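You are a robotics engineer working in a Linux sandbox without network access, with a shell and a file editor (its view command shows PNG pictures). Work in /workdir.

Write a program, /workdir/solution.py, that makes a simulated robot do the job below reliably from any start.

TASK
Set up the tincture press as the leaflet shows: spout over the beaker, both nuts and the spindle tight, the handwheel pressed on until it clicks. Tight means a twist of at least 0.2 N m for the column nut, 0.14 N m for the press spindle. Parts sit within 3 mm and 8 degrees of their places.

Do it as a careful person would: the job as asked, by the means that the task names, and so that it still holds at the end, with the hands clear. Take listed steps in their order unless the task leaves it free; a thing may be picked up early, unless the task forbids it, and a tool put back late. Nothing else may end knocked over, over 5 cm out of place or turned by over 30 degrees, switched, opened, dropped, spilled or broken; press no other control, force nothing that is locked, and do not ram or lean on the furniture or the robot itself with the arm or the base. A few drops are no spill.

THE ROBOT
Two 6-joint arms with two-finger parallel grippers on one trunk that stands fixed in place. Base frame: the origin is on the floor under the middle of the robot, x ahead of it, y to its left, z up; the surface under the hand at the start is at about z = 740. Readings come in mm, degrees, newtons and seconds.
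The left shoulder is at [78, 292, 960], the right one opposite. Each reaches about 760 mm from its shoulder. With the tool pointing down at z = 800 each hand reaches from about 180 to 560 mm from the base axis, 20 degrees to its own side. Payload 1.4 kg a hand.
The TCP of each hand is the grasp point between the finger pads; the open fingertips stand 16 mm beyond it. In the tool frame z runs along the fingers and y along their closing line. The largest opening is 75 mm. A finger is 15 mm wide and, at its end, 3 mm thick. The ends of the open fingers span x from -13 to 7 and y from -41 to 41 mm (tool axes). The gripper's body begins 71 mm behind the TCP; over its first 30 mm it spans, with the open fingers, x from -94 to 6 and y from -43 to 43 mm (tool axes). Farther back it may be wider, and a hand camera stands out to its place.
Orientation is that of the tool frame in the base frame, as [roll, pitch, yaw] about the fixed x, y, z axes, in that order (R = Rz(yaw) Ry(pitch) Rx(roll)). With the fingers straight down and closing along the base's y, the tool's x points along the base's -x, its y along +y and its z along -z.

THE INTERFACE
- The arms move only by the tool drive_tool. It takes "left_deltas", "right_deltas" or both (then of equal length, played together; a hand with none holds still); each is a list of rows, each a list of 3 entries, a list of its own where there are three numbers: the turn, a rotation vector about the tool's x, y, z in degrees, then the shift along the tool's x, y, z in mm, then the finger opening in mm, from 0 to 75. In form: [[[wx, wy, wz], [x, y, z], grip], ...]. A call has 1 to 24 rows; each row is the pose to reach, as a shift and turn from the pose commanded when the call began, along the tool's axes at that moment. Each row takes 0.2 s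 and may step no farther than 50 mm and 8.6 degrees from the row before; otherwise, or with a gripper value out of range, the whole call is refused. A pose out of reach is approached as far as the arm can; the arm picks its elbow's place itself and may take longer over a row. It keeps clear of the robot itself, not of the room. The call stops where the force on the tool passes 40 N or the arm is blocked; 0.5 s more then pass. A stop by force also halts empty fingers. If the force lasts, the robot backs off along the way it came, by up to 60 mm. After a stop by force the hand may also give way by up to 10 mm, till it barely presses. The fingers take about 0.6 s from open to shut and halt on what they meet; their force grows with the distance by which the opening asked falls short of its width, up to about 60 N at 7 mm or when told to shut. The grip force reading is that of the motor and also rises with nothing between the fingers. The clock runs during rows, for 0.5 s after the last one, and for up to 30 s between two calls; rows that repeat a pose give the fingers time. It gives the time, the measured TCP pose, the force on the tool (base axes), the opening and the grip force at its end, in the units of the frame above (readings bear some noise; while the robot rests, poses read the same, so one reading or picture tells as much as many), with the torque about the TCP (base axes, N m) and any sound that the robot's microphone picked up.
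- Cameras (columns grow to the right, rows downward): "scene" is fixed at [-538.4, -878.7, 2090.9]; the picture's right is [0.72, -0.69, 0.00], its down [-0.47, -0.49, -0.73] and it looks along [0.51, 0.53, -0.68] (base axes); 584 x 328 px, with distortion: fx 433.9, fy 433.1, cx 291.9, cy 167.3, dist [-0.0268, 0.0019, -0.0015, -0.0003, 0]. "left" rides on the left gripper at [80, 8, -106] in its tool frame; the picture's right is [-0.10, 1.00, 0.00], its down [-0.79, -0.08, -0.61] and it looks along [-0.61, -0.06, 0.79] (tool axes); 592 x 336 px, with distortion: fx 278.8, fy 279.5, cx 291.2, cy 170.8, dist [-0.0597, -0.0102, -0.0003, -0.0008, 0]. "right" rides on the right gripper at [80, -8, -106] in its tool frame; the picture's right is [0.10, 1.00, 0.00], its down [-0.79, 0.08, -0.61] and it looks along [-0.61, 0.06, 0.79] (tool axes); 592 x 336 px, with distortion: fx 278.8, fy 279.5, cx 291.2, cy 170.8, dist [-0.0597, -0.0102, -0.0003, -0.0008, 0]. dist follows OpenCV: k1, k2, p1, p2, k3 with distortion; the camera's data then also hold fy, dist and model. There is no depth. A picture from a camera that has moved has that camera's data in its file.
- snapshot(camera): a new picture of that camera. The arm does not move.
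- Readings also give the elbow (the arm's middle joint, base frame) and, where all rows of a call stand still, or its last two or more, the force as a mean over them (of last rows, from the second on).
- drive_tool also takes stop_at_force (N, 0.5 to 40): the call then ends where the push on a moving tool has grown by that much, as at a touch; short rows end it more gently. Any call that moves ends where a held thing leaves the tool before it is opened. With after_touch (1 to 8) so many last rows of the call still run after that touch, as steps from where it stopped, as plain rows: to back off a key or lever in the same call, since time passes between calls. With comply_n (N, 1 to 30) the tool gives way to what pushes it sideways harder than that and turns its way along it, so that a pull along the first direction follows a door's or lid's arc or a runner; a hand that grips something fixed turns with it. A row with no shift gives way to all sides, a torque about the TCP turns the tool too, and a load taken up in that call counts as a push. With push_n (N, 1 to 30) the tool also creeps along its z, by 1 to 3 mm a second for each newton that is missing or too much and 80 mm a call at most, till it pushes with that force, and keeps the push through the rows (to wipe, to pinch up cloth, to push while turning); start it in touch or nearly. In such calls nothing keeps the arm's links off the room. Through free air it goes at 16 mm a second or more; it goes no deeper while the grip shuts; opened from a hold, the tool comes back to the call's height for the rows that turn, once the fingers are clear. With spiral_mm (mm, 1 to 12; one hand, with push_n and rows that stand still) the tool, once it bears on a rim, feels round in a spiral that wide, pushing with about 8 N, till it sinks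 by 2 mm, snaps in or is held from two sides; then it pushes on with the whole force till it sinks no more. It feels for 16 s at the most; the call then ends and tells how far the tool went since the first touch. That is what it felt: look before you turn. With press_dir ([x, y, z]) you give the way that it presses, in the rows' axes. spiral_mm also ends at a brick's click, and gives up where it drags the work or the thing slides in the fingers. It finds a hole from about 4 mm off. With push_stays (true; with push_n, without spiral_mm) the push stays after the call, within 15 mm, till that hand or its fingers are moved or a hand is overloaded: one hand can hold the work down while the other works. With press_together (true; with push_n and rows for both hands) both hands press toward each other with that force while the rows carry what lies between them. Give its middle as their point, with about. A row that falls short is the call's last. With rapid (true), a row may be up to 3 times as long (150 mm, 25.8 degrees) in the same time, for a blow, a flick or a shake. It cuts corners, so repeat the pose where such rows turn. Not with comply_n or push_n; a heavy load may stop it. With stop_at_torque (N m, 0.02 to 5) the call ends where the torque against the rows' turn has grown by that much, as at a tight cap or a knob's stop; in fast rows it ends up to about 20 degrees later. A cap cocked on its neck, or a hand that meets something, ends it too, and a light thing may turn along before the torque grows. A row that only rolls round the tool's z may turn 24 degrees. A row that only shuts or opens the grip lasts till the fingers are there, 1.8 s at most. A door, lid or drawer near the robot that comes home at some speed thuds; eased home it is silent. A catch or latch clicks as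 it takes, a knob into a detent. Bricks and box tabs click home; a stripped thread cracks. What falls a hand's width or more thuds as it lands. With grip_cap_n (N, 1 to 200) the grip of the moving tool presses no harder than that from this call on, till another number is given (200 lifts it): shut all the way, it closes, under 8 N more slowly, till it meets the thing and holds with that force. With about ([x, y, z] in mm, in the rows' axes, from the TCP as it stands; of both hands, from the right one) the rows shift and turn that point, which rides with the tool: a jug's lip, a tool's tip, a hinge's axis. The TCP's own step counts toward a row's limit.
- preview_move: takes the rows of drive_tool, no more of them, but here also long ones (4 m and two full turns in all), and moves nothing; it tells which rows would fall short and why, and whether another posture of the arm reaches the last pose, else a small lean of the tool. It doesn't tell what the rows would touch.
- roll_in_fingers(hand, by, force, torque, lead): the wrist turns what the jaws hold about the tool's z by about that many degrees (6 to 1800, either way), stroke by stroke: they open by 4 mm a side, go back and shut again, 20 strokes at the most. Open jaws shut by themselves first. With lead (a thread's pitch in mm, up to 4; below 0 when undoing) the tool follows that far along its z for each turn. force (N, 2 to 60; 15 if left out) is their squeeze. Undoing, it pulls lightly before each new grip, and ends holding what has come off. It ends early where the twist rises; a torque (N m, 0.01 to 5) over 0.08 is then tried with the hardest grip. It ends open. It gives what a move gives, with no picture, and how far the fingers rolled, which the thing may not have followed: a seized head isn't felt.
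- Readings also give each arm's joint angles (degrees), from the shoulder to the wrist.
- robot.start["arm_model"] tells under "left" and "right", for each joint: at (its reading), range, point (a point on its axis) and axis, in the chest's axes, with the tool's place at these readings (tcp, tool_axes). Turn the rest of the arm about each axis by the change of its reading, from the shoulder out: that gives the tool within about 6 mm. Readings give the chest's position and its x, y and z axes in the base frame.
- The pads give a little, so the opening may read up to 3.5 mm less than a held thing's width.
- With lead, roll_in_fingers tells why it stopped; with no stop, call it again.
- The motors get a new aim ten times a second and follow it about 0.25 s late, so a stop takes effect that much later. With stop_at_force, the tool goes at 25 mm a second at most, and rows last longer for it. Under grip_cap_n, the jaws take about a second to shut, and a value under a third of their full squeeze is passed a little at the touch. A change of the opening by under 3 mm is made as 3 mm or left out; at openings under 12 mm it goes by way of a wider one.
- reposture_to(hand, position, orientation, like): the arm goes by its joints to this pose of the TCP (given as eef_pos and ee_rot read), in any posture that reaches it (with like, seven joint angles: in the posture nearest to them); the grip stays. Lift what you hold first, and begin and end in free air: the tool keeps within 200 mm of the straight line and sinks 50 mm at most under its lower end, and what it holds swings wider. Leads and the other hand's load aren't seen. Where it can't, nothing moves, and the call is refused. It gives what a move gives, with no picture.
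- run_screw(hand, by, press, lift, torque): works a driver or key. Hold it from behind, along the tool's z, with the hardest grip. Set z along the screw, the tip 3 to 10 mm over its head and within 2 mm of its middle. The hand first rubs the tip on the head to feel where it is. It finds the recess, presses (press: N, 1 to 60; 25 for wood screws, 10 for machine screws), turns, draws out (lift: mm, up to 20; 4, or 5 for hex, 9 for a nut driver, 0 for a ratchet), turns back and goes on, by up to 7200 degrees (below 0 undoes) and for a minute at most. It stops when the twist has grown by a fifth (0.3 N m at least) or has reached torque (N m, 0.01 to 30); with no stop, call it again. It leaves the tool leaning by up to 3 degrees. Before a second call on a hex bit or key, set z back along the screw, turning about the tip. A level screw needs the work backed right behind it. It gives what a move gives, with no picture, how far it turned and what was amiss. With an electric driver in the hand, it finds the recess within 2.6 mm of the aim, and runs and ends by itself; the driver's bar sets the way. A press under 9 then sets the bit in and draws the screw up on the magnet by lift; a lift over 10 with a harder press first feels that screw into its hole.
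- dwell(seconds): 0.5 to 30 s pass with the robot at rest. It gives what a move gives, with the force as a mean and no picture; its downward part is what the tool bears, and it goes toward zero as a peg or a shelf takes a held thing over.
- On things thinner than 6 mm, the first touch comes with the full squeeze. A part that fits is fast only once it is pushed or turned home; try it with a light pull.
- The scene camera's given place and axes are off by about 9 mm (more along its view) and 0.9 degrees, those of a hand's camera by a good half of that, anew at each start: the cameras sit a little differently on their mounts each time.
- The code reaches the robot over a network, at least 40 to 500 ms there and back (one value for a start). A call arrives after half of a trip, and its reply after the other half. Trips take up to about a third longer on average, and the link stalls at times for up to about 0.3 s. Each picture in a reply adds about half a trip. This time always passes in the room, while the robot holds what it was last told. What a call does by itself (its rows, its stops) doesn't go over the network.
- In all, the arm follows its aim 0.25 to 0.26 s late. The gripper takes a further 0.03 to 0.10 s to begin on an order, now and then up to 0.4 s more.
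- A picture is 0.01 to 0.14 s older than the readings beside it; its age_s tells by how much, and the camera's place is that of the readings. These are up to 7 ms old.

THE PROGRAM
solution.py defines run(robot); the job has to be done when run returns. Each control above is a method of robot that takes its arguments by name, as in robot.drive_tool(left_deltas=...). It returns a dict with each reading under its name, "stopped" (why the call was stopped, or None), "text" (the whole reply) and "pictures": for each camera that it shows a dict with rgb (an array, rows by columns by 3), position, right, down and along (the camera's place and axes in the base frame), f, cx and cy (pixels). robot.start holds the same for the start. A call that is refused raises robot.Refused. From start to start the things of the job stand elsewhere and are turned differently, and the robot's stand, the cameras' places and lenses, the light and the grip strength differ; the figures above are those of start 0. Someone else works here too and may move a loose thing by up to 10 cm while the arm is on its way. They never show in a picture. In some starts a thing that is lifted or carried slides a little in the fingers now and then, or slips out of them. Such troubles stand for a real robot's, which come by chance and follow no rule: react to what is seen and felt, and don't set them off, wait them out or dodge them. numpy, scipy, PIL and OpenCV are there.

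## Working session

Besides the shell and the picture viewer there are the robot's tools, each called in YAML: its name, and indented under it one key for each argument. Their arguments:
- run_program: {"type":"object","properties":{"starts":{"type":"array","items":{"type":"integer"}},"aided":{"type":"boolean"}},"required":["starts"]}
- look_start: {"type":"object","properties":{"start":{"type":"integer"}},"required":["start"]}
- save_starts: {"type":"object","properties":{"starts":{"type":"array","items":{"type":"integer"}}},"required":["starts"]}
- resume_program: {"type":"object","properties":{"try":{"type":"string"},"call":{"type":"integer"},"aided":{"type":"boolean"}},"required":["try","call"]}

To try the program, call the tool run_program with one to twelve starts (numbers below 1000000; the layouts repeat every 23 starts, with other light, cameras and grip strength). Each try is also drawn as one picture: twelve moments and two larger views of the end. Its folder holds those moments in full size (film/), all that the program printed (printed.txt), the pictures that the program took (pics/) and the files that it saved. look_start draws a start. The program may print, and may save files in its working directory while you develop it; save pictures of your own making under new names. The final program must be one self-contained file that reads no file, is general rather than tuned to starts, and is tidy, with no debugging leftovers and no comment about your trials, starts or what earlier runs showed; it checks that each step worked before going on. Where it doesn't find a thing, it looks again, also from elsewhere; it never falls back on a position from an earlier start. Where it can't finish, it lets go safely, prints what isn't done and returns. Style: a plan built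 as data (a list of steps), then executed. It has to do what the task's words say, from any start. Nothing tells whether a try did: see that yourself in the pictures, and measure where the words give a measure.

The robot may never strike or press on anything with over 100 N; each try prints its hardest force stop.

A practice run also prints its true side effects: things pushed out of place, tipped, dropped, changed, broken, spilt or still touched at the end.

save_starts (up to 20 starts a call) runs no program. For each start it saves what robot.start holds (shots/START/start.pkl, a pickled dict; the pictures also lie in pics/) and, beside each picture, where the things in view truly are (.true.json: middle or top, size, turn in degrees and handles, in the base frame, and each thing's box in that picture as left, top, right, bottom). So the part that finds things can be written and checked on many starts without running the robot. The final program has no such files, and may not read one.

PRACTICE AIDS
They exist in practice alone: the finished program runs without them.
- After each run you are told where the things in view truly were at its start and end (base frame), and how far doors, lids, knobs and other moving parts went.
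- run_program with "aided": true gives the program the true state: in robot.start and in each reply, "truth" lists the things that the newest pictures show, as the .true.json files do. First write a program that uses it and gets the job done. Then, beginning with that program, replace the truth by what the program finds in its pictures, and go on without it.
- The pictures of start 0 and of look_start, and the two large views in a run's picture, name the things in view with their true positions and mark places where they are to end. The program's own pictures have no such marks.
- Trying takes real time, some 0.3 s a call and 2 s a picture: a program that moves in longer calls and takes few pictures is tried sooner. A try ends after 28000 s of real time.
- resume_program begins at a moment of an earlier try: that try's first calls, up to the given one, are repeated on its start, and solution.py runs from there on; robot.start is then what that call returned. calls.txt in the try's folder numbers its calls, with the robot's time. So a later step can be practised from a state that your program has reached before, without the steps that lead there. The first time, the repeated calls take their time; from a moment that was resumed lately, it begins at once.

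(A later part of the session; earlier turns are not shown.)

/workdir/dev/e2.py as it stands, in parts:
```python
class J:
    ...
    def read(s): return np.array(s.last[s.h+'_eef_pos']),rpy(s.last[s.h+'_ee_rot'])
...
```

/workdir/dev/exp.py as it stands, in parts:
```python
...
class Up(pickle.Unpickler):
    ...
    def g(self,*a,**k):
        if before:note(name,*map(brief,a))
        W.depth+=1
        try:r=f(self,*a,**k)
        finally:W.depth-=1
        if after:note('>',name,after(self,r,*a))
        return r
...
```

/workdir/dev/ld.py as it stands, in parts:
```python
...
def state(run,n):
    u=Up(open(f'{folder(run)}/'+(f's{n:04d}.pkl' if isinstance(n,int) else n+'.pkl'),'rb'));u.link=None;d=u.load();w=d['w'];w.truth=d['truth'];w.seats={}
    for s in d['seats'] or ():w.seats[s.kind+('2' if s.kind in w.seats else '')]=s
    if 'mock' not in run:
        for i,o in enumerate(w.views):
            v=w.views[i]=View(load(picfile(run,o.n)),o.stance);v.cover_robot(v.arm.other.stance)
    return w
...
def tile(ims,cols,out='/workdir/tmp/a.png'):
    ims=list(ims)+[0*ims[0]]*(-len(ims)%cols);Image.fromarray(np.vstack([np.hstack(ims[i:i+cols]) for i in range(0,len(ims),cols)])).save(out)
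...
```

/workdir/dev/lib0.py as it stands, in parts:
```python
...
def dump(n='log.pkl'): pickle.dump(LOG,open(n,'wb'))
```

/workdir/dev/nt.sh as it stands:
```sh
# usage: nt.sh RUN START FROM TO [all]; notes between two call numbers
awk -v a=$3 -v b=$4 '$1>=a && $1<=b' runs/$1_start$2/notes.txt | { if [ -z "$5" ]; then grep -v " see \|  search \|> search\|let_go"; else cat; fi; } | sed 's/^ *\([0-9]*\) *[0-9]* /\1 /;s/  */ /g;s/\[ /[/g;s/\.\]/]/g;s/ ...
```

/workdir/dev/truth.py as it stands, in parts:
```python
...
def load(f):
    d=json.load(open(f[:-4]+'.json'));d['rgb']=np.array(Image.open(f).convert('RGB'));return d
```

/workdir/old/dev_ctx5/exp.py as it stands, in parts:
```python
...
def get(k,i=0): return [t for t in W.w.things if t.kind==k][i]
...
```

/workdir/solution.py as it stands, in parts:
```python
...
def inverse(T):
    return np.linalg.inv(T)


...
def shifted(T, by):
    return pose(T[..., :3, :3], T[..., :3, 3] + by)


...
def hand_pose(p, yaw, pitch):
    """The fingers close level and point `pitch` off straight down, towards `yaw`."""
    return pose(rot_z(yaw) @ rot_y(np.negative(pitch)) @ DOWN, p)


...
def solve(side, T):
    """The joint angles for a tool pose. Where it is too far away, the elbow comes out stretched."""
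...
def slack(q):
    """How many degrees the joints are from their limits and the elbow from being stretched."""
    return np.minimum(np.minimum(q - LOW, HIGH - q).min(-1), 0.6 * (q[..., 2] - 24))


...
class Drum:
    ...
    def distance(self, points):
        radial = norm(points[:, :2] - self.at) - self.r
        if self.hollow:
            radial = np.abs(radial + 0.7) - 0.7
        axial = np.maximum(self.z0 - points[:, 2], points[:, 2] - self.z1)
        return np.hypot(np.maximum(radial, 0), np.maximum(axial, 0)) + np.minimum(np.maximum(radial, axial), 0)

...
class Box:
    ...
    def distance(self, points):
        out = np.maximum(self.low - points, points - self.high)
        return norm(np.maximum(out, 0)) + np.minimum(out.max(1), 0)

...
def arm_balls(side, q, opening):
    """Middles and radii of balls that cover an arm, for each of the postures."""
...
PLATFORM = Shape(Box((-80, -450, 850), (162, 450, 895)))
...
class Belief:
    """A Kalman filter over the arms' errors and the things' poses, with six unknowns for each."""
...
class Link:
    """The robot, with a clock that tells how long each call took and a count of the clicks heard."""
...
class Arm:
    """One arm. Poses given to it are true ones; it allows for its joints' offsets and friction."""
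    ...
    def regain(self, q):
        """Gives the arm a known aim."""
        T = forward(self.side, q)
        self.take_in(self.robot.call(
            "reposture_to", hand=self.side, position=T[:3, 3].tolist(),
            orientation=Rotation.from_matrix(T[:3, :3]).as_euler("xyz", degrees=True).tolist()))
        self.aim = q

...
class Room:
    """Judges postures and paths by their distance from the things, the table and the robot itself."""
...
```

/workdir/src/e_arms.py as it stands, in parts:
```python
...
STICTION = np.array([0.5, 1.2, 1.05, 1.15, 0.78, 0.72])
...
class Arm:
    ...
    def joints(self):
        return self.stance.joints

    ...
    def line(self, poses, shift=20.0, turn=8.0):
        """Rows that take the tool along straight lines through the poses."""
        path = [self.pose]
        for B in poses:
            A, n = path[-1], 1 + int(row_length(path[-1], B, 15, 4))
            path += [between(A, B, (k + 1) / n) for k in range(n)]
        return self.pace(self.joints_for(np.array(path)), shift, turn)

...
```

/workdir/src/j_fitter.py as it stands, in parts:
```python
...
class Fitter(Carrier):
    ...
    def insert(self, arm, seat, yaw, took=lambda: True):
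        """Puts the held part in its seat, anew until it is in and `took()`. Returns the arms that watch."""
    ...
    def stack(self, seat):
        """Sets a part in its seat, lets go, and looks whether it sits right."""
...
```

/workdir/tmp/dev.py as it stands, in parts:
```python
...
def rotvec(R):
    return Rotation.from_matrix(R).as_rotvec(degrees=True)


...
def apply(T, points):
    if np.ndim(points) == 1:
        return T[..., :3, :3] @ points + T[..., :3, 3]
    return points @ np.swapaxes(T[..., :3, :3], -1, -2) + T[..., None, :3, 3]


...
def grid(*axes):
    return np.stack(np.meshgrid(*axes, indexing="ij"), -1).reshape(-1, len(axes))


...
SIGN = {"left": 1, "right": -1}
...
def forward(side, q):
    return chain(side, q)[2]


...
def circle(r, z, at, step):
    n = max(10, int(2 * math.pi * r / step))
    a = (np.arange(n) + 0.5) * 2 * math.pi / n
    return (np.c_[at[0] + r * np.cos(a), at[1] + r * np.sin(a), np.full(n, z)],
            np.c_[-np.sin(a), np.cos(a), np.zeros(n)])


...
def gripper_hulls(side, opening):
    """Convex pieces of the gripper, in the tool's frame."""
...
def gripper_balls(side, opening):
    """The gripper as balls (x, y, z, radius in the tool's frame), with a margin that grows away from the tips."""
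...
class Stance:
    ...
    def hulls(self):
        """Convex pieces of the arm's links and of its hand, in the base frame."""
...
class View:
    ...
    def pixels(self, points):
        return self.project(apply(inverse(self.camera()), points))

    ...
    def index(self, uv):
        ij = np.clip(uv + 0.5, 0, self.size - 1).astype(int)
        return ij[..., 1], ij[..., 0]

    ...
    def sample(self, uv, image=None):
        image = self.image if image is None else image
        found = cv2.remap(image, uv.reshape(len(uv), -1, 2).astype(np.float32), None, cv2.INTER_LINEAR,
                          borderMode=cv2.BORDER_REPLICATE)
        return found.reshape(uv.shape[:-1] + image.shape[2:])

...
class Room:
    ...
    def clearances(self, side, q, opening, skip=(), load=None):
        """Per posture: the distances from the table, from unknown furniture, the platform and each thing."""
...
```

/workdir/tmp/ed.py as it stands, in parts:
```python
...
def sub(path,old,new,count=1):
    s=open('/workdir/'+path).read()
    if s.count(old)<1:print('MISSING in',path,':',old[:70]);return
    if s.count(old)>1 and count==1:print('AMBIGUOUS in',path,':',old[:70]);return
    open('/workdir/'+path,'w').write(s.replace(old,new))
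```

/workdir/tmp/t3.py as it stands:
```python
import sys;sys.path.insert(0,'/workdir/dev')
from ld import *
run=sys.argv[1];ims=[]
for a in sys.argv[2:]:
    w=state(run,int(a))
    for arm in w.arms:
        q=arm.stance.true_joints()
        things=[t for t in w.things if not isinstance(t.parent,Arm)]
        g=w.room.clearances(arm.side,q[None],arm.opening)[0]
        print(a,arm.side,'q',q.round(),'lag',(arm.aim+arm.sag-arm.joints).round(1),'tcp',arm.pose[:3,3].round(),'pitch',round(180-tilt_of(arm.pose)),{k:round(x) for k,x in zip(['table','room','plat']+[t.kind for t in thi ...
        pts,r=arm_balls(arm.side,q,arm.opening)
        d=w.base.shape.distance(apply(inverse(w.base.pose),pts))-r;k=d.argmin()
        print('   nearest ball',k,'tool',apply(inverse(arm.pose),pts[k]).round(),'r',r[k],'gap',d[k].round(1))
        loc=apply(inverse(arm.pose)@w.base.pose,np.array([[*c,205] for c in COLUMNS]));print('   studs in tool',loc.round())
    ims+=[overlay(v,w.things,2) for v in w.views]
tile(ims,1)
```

```bash
cd /workdir; cat > tmp/t5.py <<'E'
import sys;sys.path.insert(0,'/workdir/dev')
from ld import *
ims=[]
for run,n,i,y in (('018_start20',304,1,-1),('018_start14',423,1,1),('018_start14',563,1,-1)):
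    w=state(run,n);v=w.views[i];o=v.arm.other;S=2.
    xs=np.arange(-150,150,1/S);zs=np.arange(-250,40,1/S)
    Z,X=np.meshgrid(zs,xs,indexing='ij');P=np.stack([X,0*X+y*(o.opening/2+5),Z],-1)
    uv=v.pixels(apply(o.pose,P));im=(255*(v.sample(uv,v.rgb.astype(np.float32))/255)**.6).astype(np.uint8)
    f=lambda x,z:(int((x+150)*S),int((z+250)*S))
    for x in range(-140,150,20):
        for z in range(-240,40,20):cv2.circle(im,f(x,z),1 if x or z else 3,(255,0,0) if x%100==0 or z%100==0 else (0,255,0),-1)
    for b in gripper_balls(o.side,round(o.opening)):
        if b[3]>10:cv2.circle(im,f(b[0],b[2]),int(b[3]*S),(255,255,0))
    ims.append(im)
tile(ims,3)
E
python tmp/t5.py
```

```text
(no output)
```

View /workdir/tmp/a.png

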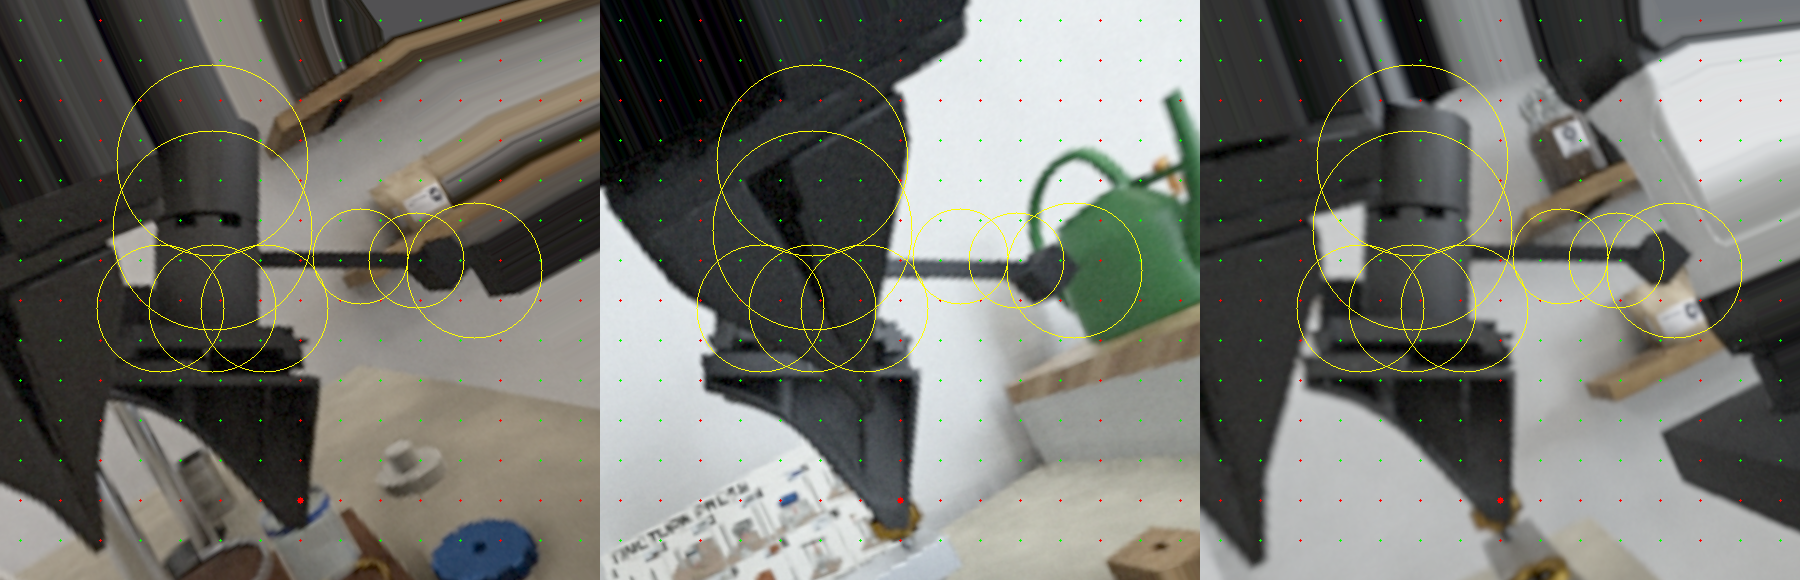

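```bash
cd /workdir; cat tmp/ed.py; cat > tmp/e1.py <<'E'
from ed import sub
sub('b_shapes','''    [[7, 7, -10], [7, 0, -10], [-29, 0, -10], [7, 24, -47], [6, 25, -66], [-60, 0, -47], [-30, 25, -66],
     [-60, 0, -66], [6, 0, -66]])
''','''    [[7, 7, -10], [7, 0, -10], [-29, 0, -10], [7, 24, -47], [6, 25, -66], [-62, 0, -42], [-56, 25, -56],
     [-62, 0, -66], [6, 0, -66]],
    [[-62, 0, -42], [-95, 0, -53], [-95, 0, -66], [-95, 25, -66], [-95, 25, -56], [-56, 25, -56], [-56, 25, -66]])
''')
sub('b_shapes','''    hulls.append(grid([-60, 6], [-43, 43], [-100, -75]))''','''    hulls.append(grid([-94, 6], [-43, 43], [-92, -75]))''')
sub('b_shapes','''gripper_hulls(side, opening)[:4]''','''gripper_hulls(side, opening)[:6]''')
sub('b_shapes','''    body = np.c_[grid([-70, -44, -18], [-20, 20], [-96]), np.full(6, 32)]
    return np.vstack([fingers, body, [[-44, 0, -135, 50], [-44, 0, -170, 48], [30, 0, -122, 24], [58, 0, -120, 24],
                                      [87, 8 * SIGN[side], -115, 34]]])''','''    rails = np.c_[grid(np.linspace(-84, -4, 4), [-32, 0, 32], [-80]), np.full(12, 21)]
    return np.vstack([fingers, rails, [[-44, 0, -112, 42], [-44, 0, -140, 42], [-44, 0, -170, 46], [5, 0, -120, 20],
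                                       [30, 0, -120, 20], [56, 0, -120, 20], [84, 8 * SIGN[side], -117, 32]]])''')
E
cd tmp; python e1.py; cd ..; python tmp/t3.py 018_start1 106; C=200 sh dev/nt.sh 018 20 60 80 all; python tmp/t3.py 018_start20 71
```

```text
import sys
def sub(path,old,new,count=1):
    s=open('/workdir/'+path).read()
    if s.count(old)<1:print('MISSING in',path,':',old[:70]);return
    if s.count(old)>1 and count==1:print('AMBIGUOUS in',path,':',old[:70]);return
    open('/workdir/'+path,'w').write(s.replace(old,new))
106 left q [ 29.  44.  76.  33.  73. -25.] lag [0.5 3.3 1.2 0.2 3.  0.9] tcp [502.  23. 850.] pitch 32 {'base': 16}
   nearest ball 220 tool [-70. -20. -96.] r 32.0 gap 16.2
   studs in tool [[ -96.  -13.  -52.]
 [  -7.   84. -112.]]
106 right q [ 29.  10. 112.  15.  96.   6.] lag [ 0.1  1.1  0.1 -1.   0.3  0.2] tcp [ 448. -102.  937.] pitch 44 {}
   nearest ball 99 tool [-8.  0. 16.] r 0.0 gap 83.8
   studs in tool [[ -76.   43.   60.]
 [-129.  167.  110.]]
60 see l
60 examine [650 -400 750] 285.5
63 see r
63 > search False spindle s0.00 e[-624 -97 -708] z11 t0/83
63 > survey [([-0.1, 0.7, -1.3, 1.3, -0.2, -2 ]), ([-0 , -1 , 1.6, -2.6, 1 , 0.5])] block s0.00 e[1 -2 0] z12 t0/0; plate s0.00 e[2 -2 0] z5 t0/0; herb s0.00 e[4 0 0] z24 t0/0; wheel s0.00 e[3 8 0] z9
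63 DONE 0 g
63 STEP 1 draw the base near
63 > plan_haul haul c4.5 R pt[72 22 110] pitch60 to[467 162] way['plate']
63 put_aside plate .
63 take plate .
66 see l
66 search plate (.) .
66 > search True plate s0.67 e[2 -1 0] z5 t0/0
66 > confirm True plate s0.67 e[2 -1 0] z5 t0/0
66 grasp L plate [-4 0 20]p15
68 see l plate s0.70 e[2 -1 0] z5 t0/0
71 see l plate s0.68 e[2 -1 0] z5 t0/0
73 SETBACK the jaws missed the plate ['place_base', 'haul', 'put_aside', 'take', 'grasp']
73 recover
77 > plan_haul haul c4.5 R pt[72 22 110] pitch60 to[465 152] way['plate']
77 put_aside plate .
77 take plate .
79 see l
79 search plate (.) .
79 > search True plate s0.69 e[2 -1 0] z5 t0/0
79 > confirm True plate s0.69 e[2 -1 0] z5 t0/0
79 grasp L plate [-4 -0 20]p25
71 left q [ 27.  32. 113.  21.  96.  25.] lag [ 0.   1.9  0.8 -2.7  0.4  0.8] tcp [386. 135. 772.] pitch 15 {'table': 15, 'plate': 11, 'base': 30}
   nearest ball 121 tool [-14.  37.   9.] r 0.0 gap 30.5
   studs in tool [[-185.  -66. -130.]
 [-183.   78. -130.]]
71 right q [-20. -14. 103.  80.  90.  -0.] lag [-0.8 -0.8  1.9  0.2  0.6  0.5] tcp [ 250. -369. 1035.] pitch 11 {}
   nearest ball 84 tool [-30.  63. -66.] r 6.0 gap 471.9
   studs in tool [[-101.  506.  108.]
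 [ -54.  642.   99.]]Traceback (most recent call last):
  File "/workdir/tmp/e1.py", line 2, in <module>
    sub('b_shapes','''    [[7, 7, -10], [7, 0, -10], [-29, 0, -10], [7, 24, -47], [6, 25, -66], [-60, 0, -47], [-30, 25, -66],
    ~~~^^^^^^^^^^^^^^^^^^^^^^^^^^^^^^^^^^^^^^^^^^^^^^^^^^^^^^^^^^^^^^^^^^^^^^^^^^^^^^^^^^^^^^^^^^^^^^^^^^^^^^^^^^^^^^^^^^^^^^^
         [-60, 0, -66], [6, 0, -66]])
         ^^^^^^^^^^^^^^^^^^^^^^^^^^^^
    ...<2 lines>...
        [[-62, 0, -42], [-95, 0, -53], [-95, 0, -66], [-95, 25, -66], [-95, 25, -56], [-56, 25, -56], [-56, 25, -66]])
        ^^^^^^^^^^^^^^^^^^^^^^^^^^^^^^^^^^^^^^^^^^^^^^^^^^^^^^^^^^^^^^^^^^^^^^^^^^^^^^^^^^^^^^^^^^^^^^^^^^^^^^^^^^^^^^
    ''')
    ^^^^
  File "/workdir/tmp/ed.py", line 3, in sub
    s=open('/workdir/'+path).read()
      ~~~~^^^^^^^^^^^^^^^^^^
FileNotFoundError: [Errno 2] No such file or directory: '/workdir/b_shapes'
```

```bash
cd /workdir; cat > tmp/ed.py <<'E'
import sys,glob
def sub(path,old,new,count=1):
    if '/' not in path:path=glob.glob(f'/workdir/src/{path}*.py')[0][9:]
    s=open('/workdir/'+path).read()
    if s.count(old)<1:print('MISSING in',path,':',old[:70]);return
    if s.count(old)>1 and count==1:print('AMBIGUOUS in',path,':',old[:70]);return
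    open('/workdir/'+path,'w').write(s.replace(old,new))
def cut(path,a,b,new):
    "replace from the start of a up to (not including) b"
    if '/' not in path:path=glob.glob(f'/workdir/src/{path}*.py')[0][9:]
    s=open('/workdir/'+path).read()
    if s.count(a)!=1:print('BAD START in',path,s.count(a),a[:70]);return
    i=s.index(a);j=len(s) if b is None else s.index(b,i+1)
    open('/workdir/'+path,'w').write(s[:i]+new+s[j:])
E
cd tmp; python e1.py; cd ..; python tmp/t3.py 018_start1 106 | head -3;  python tmp/t3.py 018_start20 68 71; sed -n 64,75p runs/018_start20/calls.txt | cut -c1-200
```

```text
106 left q [ 29.  44.  76.  33.  73. -25.] lag [0.5 3.3 1.2 0.2 3.  0.9] tcp [502.  23. 850.] pitch 32 {'base': -2}
   nearest ball 18 tool [-95. -10. -57.] r 5.733333333333334 gap -2.2
   studs in tool [[ -96.  -13.  -52.]
68 left q [ 28.  27. 113.  25.  97.  26.] lag [-0.4  3.4  1.3 -3.4  0.4  0.3] tcp [382. 131. 800.] pitch 16 {'plate': 33}
   nearest ball 226 tool [-8. 36. 16.] r 0.0 gap 46.3
   studs in tool [[-184.  -62. -100.]
 [-182.   82. -101.]]
68 right q [-20. -14. 103.  80.  90.  -0.] lag [-0.8 -0.8  1.9  0.2  0.6  0.5] tcp [ 250. -369. 1035.] pitch 11 {}
   nearest ball 77 tool [-52.  61. -53.] r 5.329411764705883 gap 466.3
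   studs in tool [[-101.  506.  108.]
 [ -54.  642.   99.]]
71 left q [ 27.  32. 113.  21.  96.  25.] lag [ 0.   1.9  0.8 -2.7  0.4  0.8] tcp [386. 135. 772.] pitch 15 {'table': 15, 'plate': 11, 'base': 30}
   nearest ball 185 tool [-14.  37.   9.] r 0.0 gap 30.5
   studs in tool [[-185.  -66. -130.]
 [-183.   78. -130.]]
71 right q [-20. -14. 103.  80.  90.  -0.] lag [-0.8 -0.8  1.9  0.2  0.6  0.5] tcp [ 250. -369. 1035.] pitch 11 {}
   nearest ball 77 tool [-52.  61. -53.] r 5.329411764705883 gap 466.3
   studs in tool [[-101.  506.  108.]
 [ -54.  642.   99.]]
64 166.5 s drive_tool
65 169.5 s drive_tool
66 169.7 s snapshot
67 172.0 s drive_tool
68 172.3 s snapshot
69 174.9 s drive_tool
70 178.5 s drive_tool
71 178.7 s snapshot
72 183.3 s drive_tool
73 185.3 s drive_tool
74 186.5 s drive_tool
75 188.0 s drive_tool
```

View /workdir/tmp/a.png

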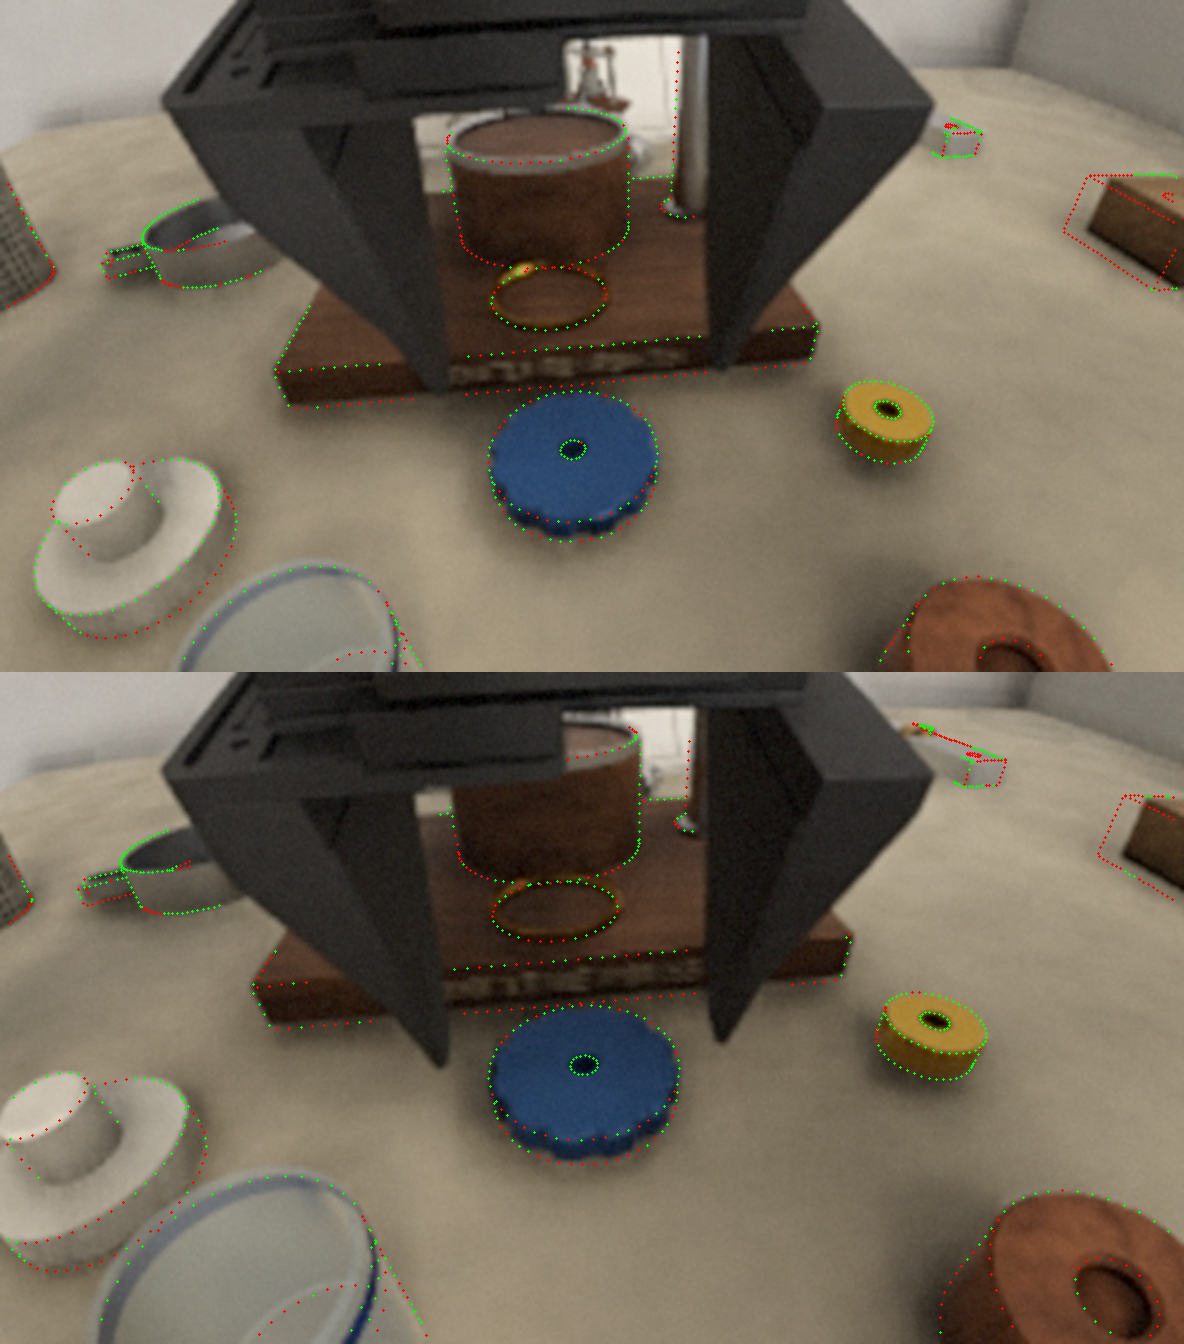

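```bash
cd /workdir; cat > tmp/t6.py <<'E'
import sys;sys.path.insert(0,'/workdir/dev')
from ld import *
run=sys.argv[1];a,b=map(int,sys.argv[2:4])
for f in sorted(glob.glob(f'/workdir/runs/{run}/s0*.pkl')):
    n=int(f[-8:-4])
    if not a<=n<=b:continue
    u=Up(open(f,'rb'));u.link=None;w=u.load()['w']
    for v in w.views:
        arm=v.arm;A=forward(arm.side,arm.aim+arm.sag);B=forward(arm.side,arm.joints)
        print(n,arm.side[0],arm.joints.round().astype(int),'lag',(arm.aim+arm.sag-arm.joints).round(1),(A-B)[:3,3].round(),rotvec(A[:3,:3]@B[:3,:3].T).round(1),'plat',w.room.clearances(arm.side,arm.joints[None],arm.opening)[0,2].round())
E
python tmp/t6.py 018_start20 40 95; grep "#" runs/018_start20/notes.txt | head -5 | cut -c1-250; cat runs/018_start20/printed.txt | head; ls runs/018_start20 | grep -v pkl
```

```text
40 l [-20 -19 139  48  92  10] lag [-0.3 -1.1  4.5 -4.2  0.5  1.5] [ -6.  -1. -16.] [ 0.4 -0.8  1.8] plat 33.0
43 r [ 6 21 98 50 89 -1] lag [ 0.1  0.9  0.3 -1.6 -0.1  0. ] [ 4.  2. -7.] [ 0.2 -0.4  0.2] plat 40.0
46 l [  4  19 100  48  90  -1] lag [ 0.2  1.7  2.9 -3.6  0.   0.4] [ -3.  -1. -22.] [0.  1.1 0.2] plat 40.0
49 r [-12  13 106  43  90   2] lag [ 0.5  0.9  1.7 -1.8  0.5  0.9] [ -2.   3. -12.] [-0.1  0.8 -0.5] plat 40.0
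52 l [-13  17 102  47  90   3] lag [ 0.2  0.9  4.  -4.2  0.5  0.9] [ -6.  -2. -22.] [0.2 0.7 0.8] plat 40.0
54 l [39 53 53 38 98 13] lag [-0.3  2.   1.  -3.7  0.8  0.7] [  9.  -0. -20.] [-0.3 -0.7  1.3] plat 40.0
57 r [ 11  52  45  70  76 -41] lag [ 0.2  1.   0.2 -1.7 -0.4 -0.4] [ 5.  4. -9.] [ 0.4 -0.4  0.7] plat 40.0
60 l [ 0 39 78 33 87 -4] lag [ 0.   1.3  2.  -4.  -0.1  0.1] [  4.  -0. -17.] [-0.1 -0.7 -0. ] plat 40.0
63 r [ -2  35  86  31  84 -10] lag [ 0.2  1.2  1.3 -1.6 -0.1 -0.2] [ -2.   2. -14.] [0.  0.8 0.4] plat 40.0
66 l [ 28  20 112  33  97  28] lag [ 0.3  2.4  2.3 -3.7  0.8  1.1] [ -4.   2. -22.] [0.8 0.5 1. ] plat 69.0
68 l [ 27  27 114  24  97  28] lag [-0.4  3.4  1.3 -3.4  0.4  0.3] [ -3.   5. -24.] [0.8 1.  0.8] plat 69.0
71 l [ 27  32 114  20  97  27] lag [ 0.   1.9  0.8 -2.7  0.4  0.8] [ -0.   0. -13.] [ 0.1 -0.2  0.9] plat 75.0
79 l [ 30  14 124  21 102  30] lag [ 0.7  0.7  2.5 -4.3  1.3  1.5] [ -0.  -1. -11.] [-0.2 -1.6  1.2] plat 42.0
81 l [ 30  22 125  10 102  29] lag [-0.3  3.2  1.6 -3.8  0.7  0.5] [ -3.   6. -22.] [0.9 0.6 1. ] plat 54.0
84 l [ 29  27 125   6 102  28] lag [ 0.2  2.1  0.6 -2.8  0.7  0.9] [  0.  -0. -12.] [ 0.1 -0.4  0.8] plat 61.0
92 l [ 32  11 129  14 105  30] lag [ 0.7  1.   2.4 -4.4  1.3  1.4] [ -1.  -1. -11.] [-0.3 -1.5  1.1] plat 32.0
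94 l [ 31  19 130   3 105  29] lag [-0.2  3.7  1.2 -4.2  0.4  0.3] [ -1.   3. -21.] [0.5 0.4 0.7] plat 48.0
Not done: set the drip pan in the steel ring, its spout over the beaker; lay the drain plate on the pan's pin; stand the basket round the plate; put the herb bundle in the basket; put the piston in the basket; set the pressure block on the piston; lay the crossbar on the columns; tighten the first column nut; tighten the second column nut; screw the spindle in tight; press the handwheel on until it clicks
calls.txt
film
film.png
notes.txt
pics
printed.txt
solution.py
```

```bash
cd /workdir; grep -rh -i "preview\|fall short\|would" runs/*/printed.txt runs/*/notes.txt 2>/dev/null | grep -v "would not go\|^ *[0-9]* *[0-9]* *SETB" | cut -c1-420 | sed 's/[0-9]\+/N/g' | sort | uniq -c | sort -rn | head -8; ls dev; python tmp/t6.py 018_start20 15 40
```

```text
ba.py
dr.py
e1.py
e2.py
e3.py
exp.py
finger.py
fit.py
kin0.py
lay.py
ld.py
lib0.py
mk2.sh
mock.py
nt.sh
off.py
pf.py
sh.py
shapes0.py
sheet.py
sv.py
truth.py
vis0.py
x1.py
x2.py
x3.py
x4.py
x5.py
x5a.py
x6.py
x7.py
20 l [ 20  45  60  60 104  44] lag [-0.2  0.5 -0.1 -0.7  0.7 -0.5] [ 4.  3. -3.] [ 0.7 -0.4 -0.1] plat 40.0
22 l [  0  41  76  39 108  37] lag [ 0.2  1.   1.  -1.5  0.1 -0.5] [ -1.  -1. -12.] [ 0.3  0.6 -0.6] plat 40.0
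24 l [  4  49  62  32  80 -12] lag [ 0.2  1.7 -0.9 -0.7 -0.6 -0.7] [ 4. -4. -9.] [-0.1 -0.  -1.1] plat 40.0
26 l [ 40  23  99  49  81 -39] lag [ 0.2 -0.8  0.5 -0.6  0.4 -0.7] [ 1. -0.  3.] [-0.2 -1.1 -0.8] plat 115.0
29 r [  7 -13 135  49  86 -14] lag [ 0.3 -0.3  1.1 -0.8 -0.4 -0.6] [-2.  1. -3.] [ 0.3 -0.1  1. ] plat 59.0
32 l [  4  -4 129  45  81 -45] lag [ 0.4  0.7  0.7 -0.5 -0.4 -0.4] [-3. -2. -6.] [-0.2  0.9 -0.9] plat 77.0
34 l [ 37  27  88  50  75 -44] lag [ 0.3  1.7 -1.2  0.5 -0.4  0.4] [-1. -4. -7.] [0.3 1.3 0. ] plat 160.0
37 r [-18 -18 138  51  92  11] lag [ 0.  -0.7  1.9 -1.6  0.6  0.5] [-3. -0. -6.] [-0.6 -0.2 -0.6] plat 31.0
40 l [-20 -19 139  48  92  10] lag [-0.3 -1.1  4.5 -4.2  0.5  1.5] [ -6.  -1. -16.] [ 0.4 -0.8  1.8] plat 33.0
```

```bash
cd /workdir; cat > dev/x8.py <<'E'

def run(robot):
    import pickle
    seed=int(abs(robot.start['left_eef_pos'][0])*10);rng=np.random.default_rng(seed);out=[]
    b=Belief();link=Link(robot);arms=[Arm(link,s,b) for s in SIGN];arms[0].other,arms[1].other=arms[::-1];room=Room([])
    for arm in arms:arm.regain(solve(arm.side,hand_pose([300,SIGN[arm.side]*400,1000],SIGN[arm.side]*20,5)))
    t0=time.time()
    while len(out)<260 and time.time()-t0<500:
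        arm=arms[len(out)%2];s=SIGN[arm.side]
        T=hand_pose([rng.uniform(150,420),s*rng.uniform(-120,560),rng.choice([755,790,830,900,960,1020])],rng.uniform(-130,130),rng.uniform(-25,60))
        q=solve(arm.side,T)
        if slack(q)<3:continue
        pts,r=arm_balls(arm.side,q,60);gap=(PLATFORM.distance(pts)-r)[6:].min()
        if not 5<gap<75 or (pts[:,2]-r).min()<741:continue
        top=shifted(T,[30,0,max(1000-T[2,3],20)]);back=inverse(forward(arm.side,arm.aim))
        rows=[[rotvec(D[:3,:3]).tolist(),D[:3,3].tolist(),60] for D in (back@top,back@T)]
        try:rep=robot.preview_move(**{arm.side+'_deltas':rows});txt=rep['text']
        except robot.Refused as e:rep={};txt='REFUSED '+str(e)
        out.append((arm.side,T,q,gap,txt,[k for k in rep]))
    pickle.dump(out,open('pv.pkl','wb'));print(len(out),time.time()-t0,out[0][5])
E
cp solution.py tmp/solution_018.py; cat src/[a-f]_*.py dev/x8.py > solution.py; python -m py_compile solution.py
```

```text
(no output)
```

run_program:
  starts: [0,1]
  aided: true

```text
start 0: the program ran to its end; ended at 52 s after 262 calls; force stops 0; side effects: none; picture: runs/019_start0/film.png
truly, at the start (base frame, mm): press base middle [457.0, 246.0, 842.0], turned 73.0 degrees; small beaker middle [417.0, -218.0, 760.0], turned -19.0 degrees; drip pan middle [329.0, 490.0, 751.0], turned 174.0 degrees; drain plate middle [221.0, 49.0, 745.0], turned 31.0 degrees; press basket middle [230.0, 414.0, 775.0], turned 6.0 degrees; herb bundle middle [205.0, 248.0, 764.0], turned 132.0 degrees; press piston middle [289.0, 238.0, 755.0], turned 96.0 degrees; pressure block middle [449.0, 415.0, 752.0], turned 32.0 degrees; crossbar middle [377.0, -53.0, 751.0], turned 107.0 degrees; column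 nut middle [459.0, -140.0, 747.0], turned -107.0 degrees; column nut middle [492.0, -78.0, 747.0], turned 166.0 degrees; press spindle middle [499.0, -317.0, 751.0], turned -51.0 degrees; handwheel middle [542.0, -163.0, 749.0], turned -32.0 degrees; screw rest middle [388.0, -300.0, 757.0], turned -90.0 degrees; cleaning cloth middle [383.0, -692.0, 921.0], its own corners [[313.0, -614.0, 913.0], [309.0, -624.0, 919.0], [294.0, -632.0, 922.0], [318.0, -613.0, 929.0]], 27% lying open; watering can middle [628.0, -700.0, 1061.0], turned 0.0 degrees
truly, at the end (base frame, mm): press base middle [457.0, 246.0, 842.0], turned 73.0 degrees; small beaker middle [417.0, -218.0, 760.0], turned -19.0 degrees; drip pan middle [329.0, 490.0, 751.0], turned 174.0 degrees; drain plate middle [221.0, 49.0, 745.0], turned 31.0 degrees; press basket middle [230.0, 414.0, 775.0], turned 6.0 degrees; herb bundle middle [205.0, 248.0, 764.0], turned 132.0 degrees; press piston middle [289.0, 238.0, 755.0], turned 96.0 degrees; pressure block middle [449.0, 415.0, 752.0], turned 32.0 degrees; crossbar middle [377.0, -53.0, 751.0], turned 107.0 degrees; column nut middle [459.0, -140.0, 747.0], turned -107.0 degrees; column nut middle [492.0, -78.0, 747.0], turned 166.0 degrees; press spindle middle [499.0, -317.0, 751.0], turned -51.0 degrees; handwheel middle [542.0, -163.0, 749.0], turned -32.0 degrees; screw rest middle [388.0, -300.0, 757.0], turned -90.0 degrees; cleaning cloth middle [383.0, -692.0, 921.0], its own corners [[313.0, -614.0, 913.0], [309.0, -624.0, 919.0], [294.0, -632.0, 922.0], [318.0, -613.0, 929.0]], 27% lying open; watering can middle [628.0, -700.0, 1061.0], turned 0.0 degrees
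260 79.09558391571045 ['stopped', 'text', 'every row is in reach', 'truth', 'pictures']

start 1: the program ran to its end; ended at 33 s after 262 calls; force stops 0; side effects: none; picture: runs/019_start1/film.png
truly, at the start (base frame, mm): press base middle [514.0, 48.0, 842.0], turned -100.0 degrees; small beaker middle [320.0, -152.0, 760.0], turned -14.0 degrees; drip pan middle [329.0, 124.0, 751.0], turned -101.0 degrees; drain plate middle [324.0, 252.0, 745.0], turned 129.0 degrees; press basket middle [426.0, 437.0, 775.0], turned -54.0 degrees; herb bundle middle [424.0, 261.0, 764.0], turned -23.0 degrees; press piston middle [369.0, 611.0, 755.0], turned -89.0 degrees; pressure block middle [305.0, -62.0, 752.0], turned 167.0 degrees; crossbar middle [599.0, -163.0, 751.0], turned -8.0 degrees; column nut middle [459.0, -165.0, 747.0], turned -91.0 degrees; column nut middle [642.0, 39.0, 747.0], turned -104.0 degrees; press spindle middle [428.0, -358.0, 751.0], turned -172.0 degrees; handwheel middle [307.0, -240.0, 749.0], turned 160.0 degrees; cleaning cloth middle [483.0, -642.0, 921.0], its own corners [[413.0, -564.0, 913.0], [409.0, -574.0, 919.0], [394.0, -582.0, 922.0], [418.0, -563.0, 929.0]], 27% lying open; screw rest middle [488.0, -250.0, 757.0], turned -90.0 degrees
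truly, at the end (base frame, mm): press base middle [514.0, 48.0, 842.0], turned -100.0 degrees; small beaker middle [320.0, -152.0, 760.0], turned -14.0 degrees; drip pan middle [329.0, 124.0, 751.0], turned -101.0 degrees; drain plate middle [324.0, 252.0, 745.0], turned 129.0 degrees; press basket middle [426.0, 437.0, 775.0], turned -54.0 degrees; herb bundle middle [424.0, 261.0, 764.0], turned -23.0 degrees; press piston middle [369.0, 611.0, 755.0], turned -89.0 degrees; pressure block middle [305.0, -62.0, 752.0], turned 167.0 degrees; crossbar middle [599.0, -163.0, 751.0], turned -8.0 degrees; column nut middle [459.0, -165.0, 747.0], turned -91.0 degrees; column nut middle [642.0, 39.0, 747.0], turned -104.0 degrees; press spindle middle [428.0, -358.0, 751.0], turned -172.0 degrees; handwheel middle [307.0, -240.0, 749.0], turned 160.0 degrees; cleaning cloth middle [483.0, -642.0, 921.0], its own corners [[413.0, -564.0, 913.0], [409.0, -574.0, 919.0], [394.0, -582.0, 922.0], [418.0, -563.0, 929.0]], 27% lying open; screw rest middle [488.0, -250.0, 757.0], turned -90.0 degrees
260 55.52469515800476 ['stopped', 'text', 'every row is in reach', 'truth', 'pictures']
```

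```bash
cd /workdir; cat > tmp/t7.py <<'E'
import sys;sys.path.insert(0,'/workdir/dev')
from ld import *
import re,collections
D=sum([pickle.load(open(f'/workdir/runs/019_start{s}/pv.pkl','rb')) for s in (0,1)],[])
c=collections.Counter(re.sub(r'[-\d.]+','N',d[4]) for d in D)
for k,n in c.most_common(8):print(n,repr(k[:420]))
E
python tmp/t7.py
```

```text
413 'every row is in reach'
39 'left hand would fall short: row N (row N: joint N at its end (N is at the shoulder); short by N mm and N degrees; another posture of the arm reaches the last pose)'
32 'right hand would fall short: row N (row N: joint N at its end (N is at the shoulder); short by N mm and N degrees; another posture of the arm reaches the last pose)'
14 'right hand would fall short: row N, N (row N: joint N at its end (N is at the shoulder); short by N mm and N degrees; another posture of the arm reaches the last pose)'
8 "right hand would fall short: row N (row N: the arm would meet the robot's body; short by N mm and N degrees; no clear posture reaches the last pose from here; it does with the tool turned by [N, N, N] degrees about the base axes)"
7 'left hand would fall short: row N, N (row N: joint N at its end (N is at the shoulder); short by N mm and N degrees; another posture of the arm reaches the last pose)'
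2 'right hand would fall short: row N, N (row N: joint N at its end (N is at the shoulder); short by N mm and N degrees; no clear posture reaches the last pose from here; it does with the tool turned by [N, N, N] degrees about the base axes)'
2 "left hand would fall short: row N (row N: the arm would meet the robot's body; short by N mm and N degrees; no clear posture reaches the last pose from here; it does with the tool turned by [N, N, N] degrees about the base axes)"
```

```bash
cd /workdir; cat >> tmp/t7.py <<'E'
print()
for side,T,q,gap,txt,_ in sorted(D,key=lambda d:d[3]):
    pts,r=arm_balls(side,q,60);g=(PLATFORM.distance(pts)-r)[6:];k=g.argmin()+6
    if 'body' in txt:print('BODY',side[0],q.round().astype(int),round(gap),k,r[k].round(),pts[k].round().astype(int),re.findall(r'short by [\d.]+ mm and [\d.]+',txt))
ok=[d for d in D if 'every' in d[4]]
print('ok small gaps')
for side,T,q,gap,txt,_ in sorted(ok,key=lambda d:d[3])[:22]:
    pts,r=arm_balls(side,q,60);g=(PLATFORM.distance(pts)-r)[6:];k=g.argmin()+6
    print(side[0],q.round().astype(int),round(gap),k,r[k].round(),pts[k].round().astype(int))
c=collections.Counter(re.findall(r'row \d+: joint \d+',d[4])[0] for d in D if 'joint' in d[4]);print(c)
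for side,T,q,gap,txt,_ in [d for d in D if 'row 2: joint' in d[4]][:14]:print(side[0],q.round().astype(int),re.findall(r'joint \d|short by [\d.]+ mm and [\d.]+',txt))
E
python tmp/t7.py | tail -n +9
```

```text
BODY r [  7 -36 147  58  90   2] 6 336 0.0 [ 168 -252  896] ['short by 51.0 mm and 0.0']
BODY r [-38   8 166 -43  88  -2] 13 359 32.0 [ 170 -398  806] ['short by 62.0 mm and 0.0']
BODY r [-19 -61 157  24  84  -3] 20 359 32.0 [ 134 -336  947] ['short by 12.0 mm and 0.0']
BODY r [ -5 -45 154  39  75 -22] 22 359 32.0 [ 115 -347  949] ['short by 9.0 mm and 0.0']
BODY r [-57 -33 149  32 101  17] 25 359 32.0 [ 122 -360  952] ['short by 16.0 mm and 0.0']
BODY r [-17 -65 153  39  88  -2] 36 359 32.0 [ 101 -322  963] ['short by 48.0 mm and 0.0']
BODY r [ 36 -69 151  49 111  18] 41 359 32.0 [  72 -277  968] ['short by 15.0 mm and 5.0']
BODY r [ -1 -26 144  39  88  -4] 46 359 32.0 [ 142 -317  973] ['short by 6.0 mm and 0.0']
BODY r [  2 -37 140  81 109 -79] 47 220 0.0 [ 122 -386  942] ['short by 16.0 mm and 0.0']
BODY l [ 23 -42 134  82  79 -65] 48 328 0.0 [117 272 943] ['short by 23.0 mm and 0.0']
BODY l [-53 -50 142  51  82 -11] 48 333 0.0 [161 454 943] ['short by 24.0 mm and 0.0']
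BODY r [ -8 -39 134  82  93  55] 49 328 0.0 [ 119 -296  944] ['short by 30.0 mm and 0.0']
BODY l [ 45 -50 144  49 103  17] 59 328 0.0 [195 160 943] ['short by 22.0 mm and 0.0']
ok small gaps
r [ 63  19 113  16 140  51] 5 359 32.0 [199  20 893]
l [-56   2 138  31  93  16] 5 359 32.0 [153 394 932]
l [-16  13 150  18 142  91] 6 30 6.0 [171 454 899]
r [ 37 -24 142  62  88 -80] 6 180 0.0 [ 166 -243  899]
r [-33  -8 147  33  86 -27] 6 359 32.0 [ 108 -406  933]
l [-47  10 133  46  94 -25] 6 351 21.0 [181 465 908]
r [ 28   0 143  42  86  35] 7 282 4.0 [ 173 -245  873]
r [ 62   6 116  56  99  74] 7 325 0.0 [169 -72 896]
l [-68 -23 147  18  72 -22] 7 359 32.0 [ 80 448 934]
r [ 56  23 114  49  92 -20] 8 312 6.0 [176 -77 896]
r [ 39  -8 135  41  48 -72] 8 220 0.0 [170 -78 894]
l [-16   1 154  26  88  70] 8 312 6.0 [176 300 856]
r [-17   8 145  28  89  43] 8 359 32.0 [ 199 -257  909]
r [-54   2 146  -3  69 -27] 8 359 32.0 [ 142 -490  866]
l [-14 -33 145  59  73 -62] 8 324 0.0 [170 307 899]
l [-39 -19 138  58  95  57] 9 222 0.0 [170 394 896]
r [ 57  -1 123  50  85 -35] 9 222 0.0 [170 -89 897]
r [ -8 -11 169 -28  68 -18] 9 359 32.0 [ 199 -343  833]
r [-31   6 152   3  55 -59] 9 359 32.0 [ 196 -456  827]
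l [ 40  12 138  28  84 -73] 9 16 6.0 [177 102 856]
r [ 55  12 128  21  79 -29] 9 312 6.0 [177 -55 889]
r [ 42   3 137  25  86 -13] 10 359 32.0 [ 195 -223  921]
Counter({'row 1: joint 4': 94})
```

```bash
cd /workdir; grep -n "STEP\|FAILED\|SETB" runs/018_start0/notes.txt | cut -c1-130 | tail -12; cat > tmp/t8.py <<'E'
import sys;sys.path.insert(0,'/workdir/dev')
from ld import *
# first occurrence of a persistent lag per run and arm
for s in (0,1,2,3,5,7,11,14,18,20):
    run=f'018_start{s}';last={};line=[]
    for f in sorted(glob.glob(f'/workdir/runs/{run}/s0*.pkl')):
        n=int(f[-8:-4]);u=Up(open(f,'rb'));u.link=None;w=u.load()['w']
        for arm in w.arms:
            lag=np.abs(arm.aim+arm.sag-arm.joints);bad=(lag>STICTION*arm.friction+1.0).any() and arm.held is None
            if bad and not last.get(arm.side) :line.append(f'{n}{arm.side[0]}'+str(arm.joints[:4].round().astype(int)).replace('  ',' '))
            last[arm.side]=bad
    print(s,*line[:7])
E
python tmp/t8.py
```

```text
1:   0    0 STEP 0 find the parts
5:  17   15 STEP 1 draw the base near
8:  17   15 STEP 2 stand the beaker in the brass ring
33:  44   88 STEP 3 set the drip pan in the steel ring, its spout over the beaker
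65:  78  148 STEP 4 lay the drain plate on the pan's pin
74:  87  166 SETBACK the jaws missed the plate ['stack', 'fetch', 'take', 'grasp']
84:  98  186 SETBACK the jaws missed the plate ['stack', 'fetch', 'take', 'grasp']
94: 109  206 SETBACK the jaws missed the plate ['stack', 'fetch', 'take', 'grasp']
104: 120  226 SETBACK the jaws missed the plate ['stack', 'fetch', 'take', 'grasp']
114: 131  246 SETBACK the jaws missed the plate ['stack', 'fetch', 'take', 'grasp']
116: 133  248 FAILED 4 plate
0 85l[ 42 23 132 21]
1
2 24r[ 47 45 97 -21]
3 38r[-20 -18 140 45] 61l[ 22 42 106 -25] 84l[ 17 26 137 -38] 109r[ 47 13 131 -2]
5 42r[ 46 46 94 -26] 51r[ 49 42 100 -31]
7 72r[-2 70 44 31] 138r[ 11 64 79 -11] 147r[ 16 69 73 -16]
11 42l[ 47 30 128 -38] 53l[ 55 31 126 -37] 96r[27 34 89 59] 130r[32 31 93 56] 250r[-18 40 91 54] 269r[-17 45 83 61]
14 58l[ 25 32 122 -36] 72r[ 50 38 113 -33] 355r[ 38 20 144 -45] 660l[-20 -16 105 79] 775l[67 55 67 11]
18 41r[ 41 36 118 -33] 53r[-5 65 54 22]
20 40l[-20 -19 139 48] 60r[-20 -12 101 83] 261l[-12 20 114 24] 415r[-21 -13 102 83] 425l[41 42 87 19] 574r[-22 -13 102 83] 582l[ 47 26 104 19]
```

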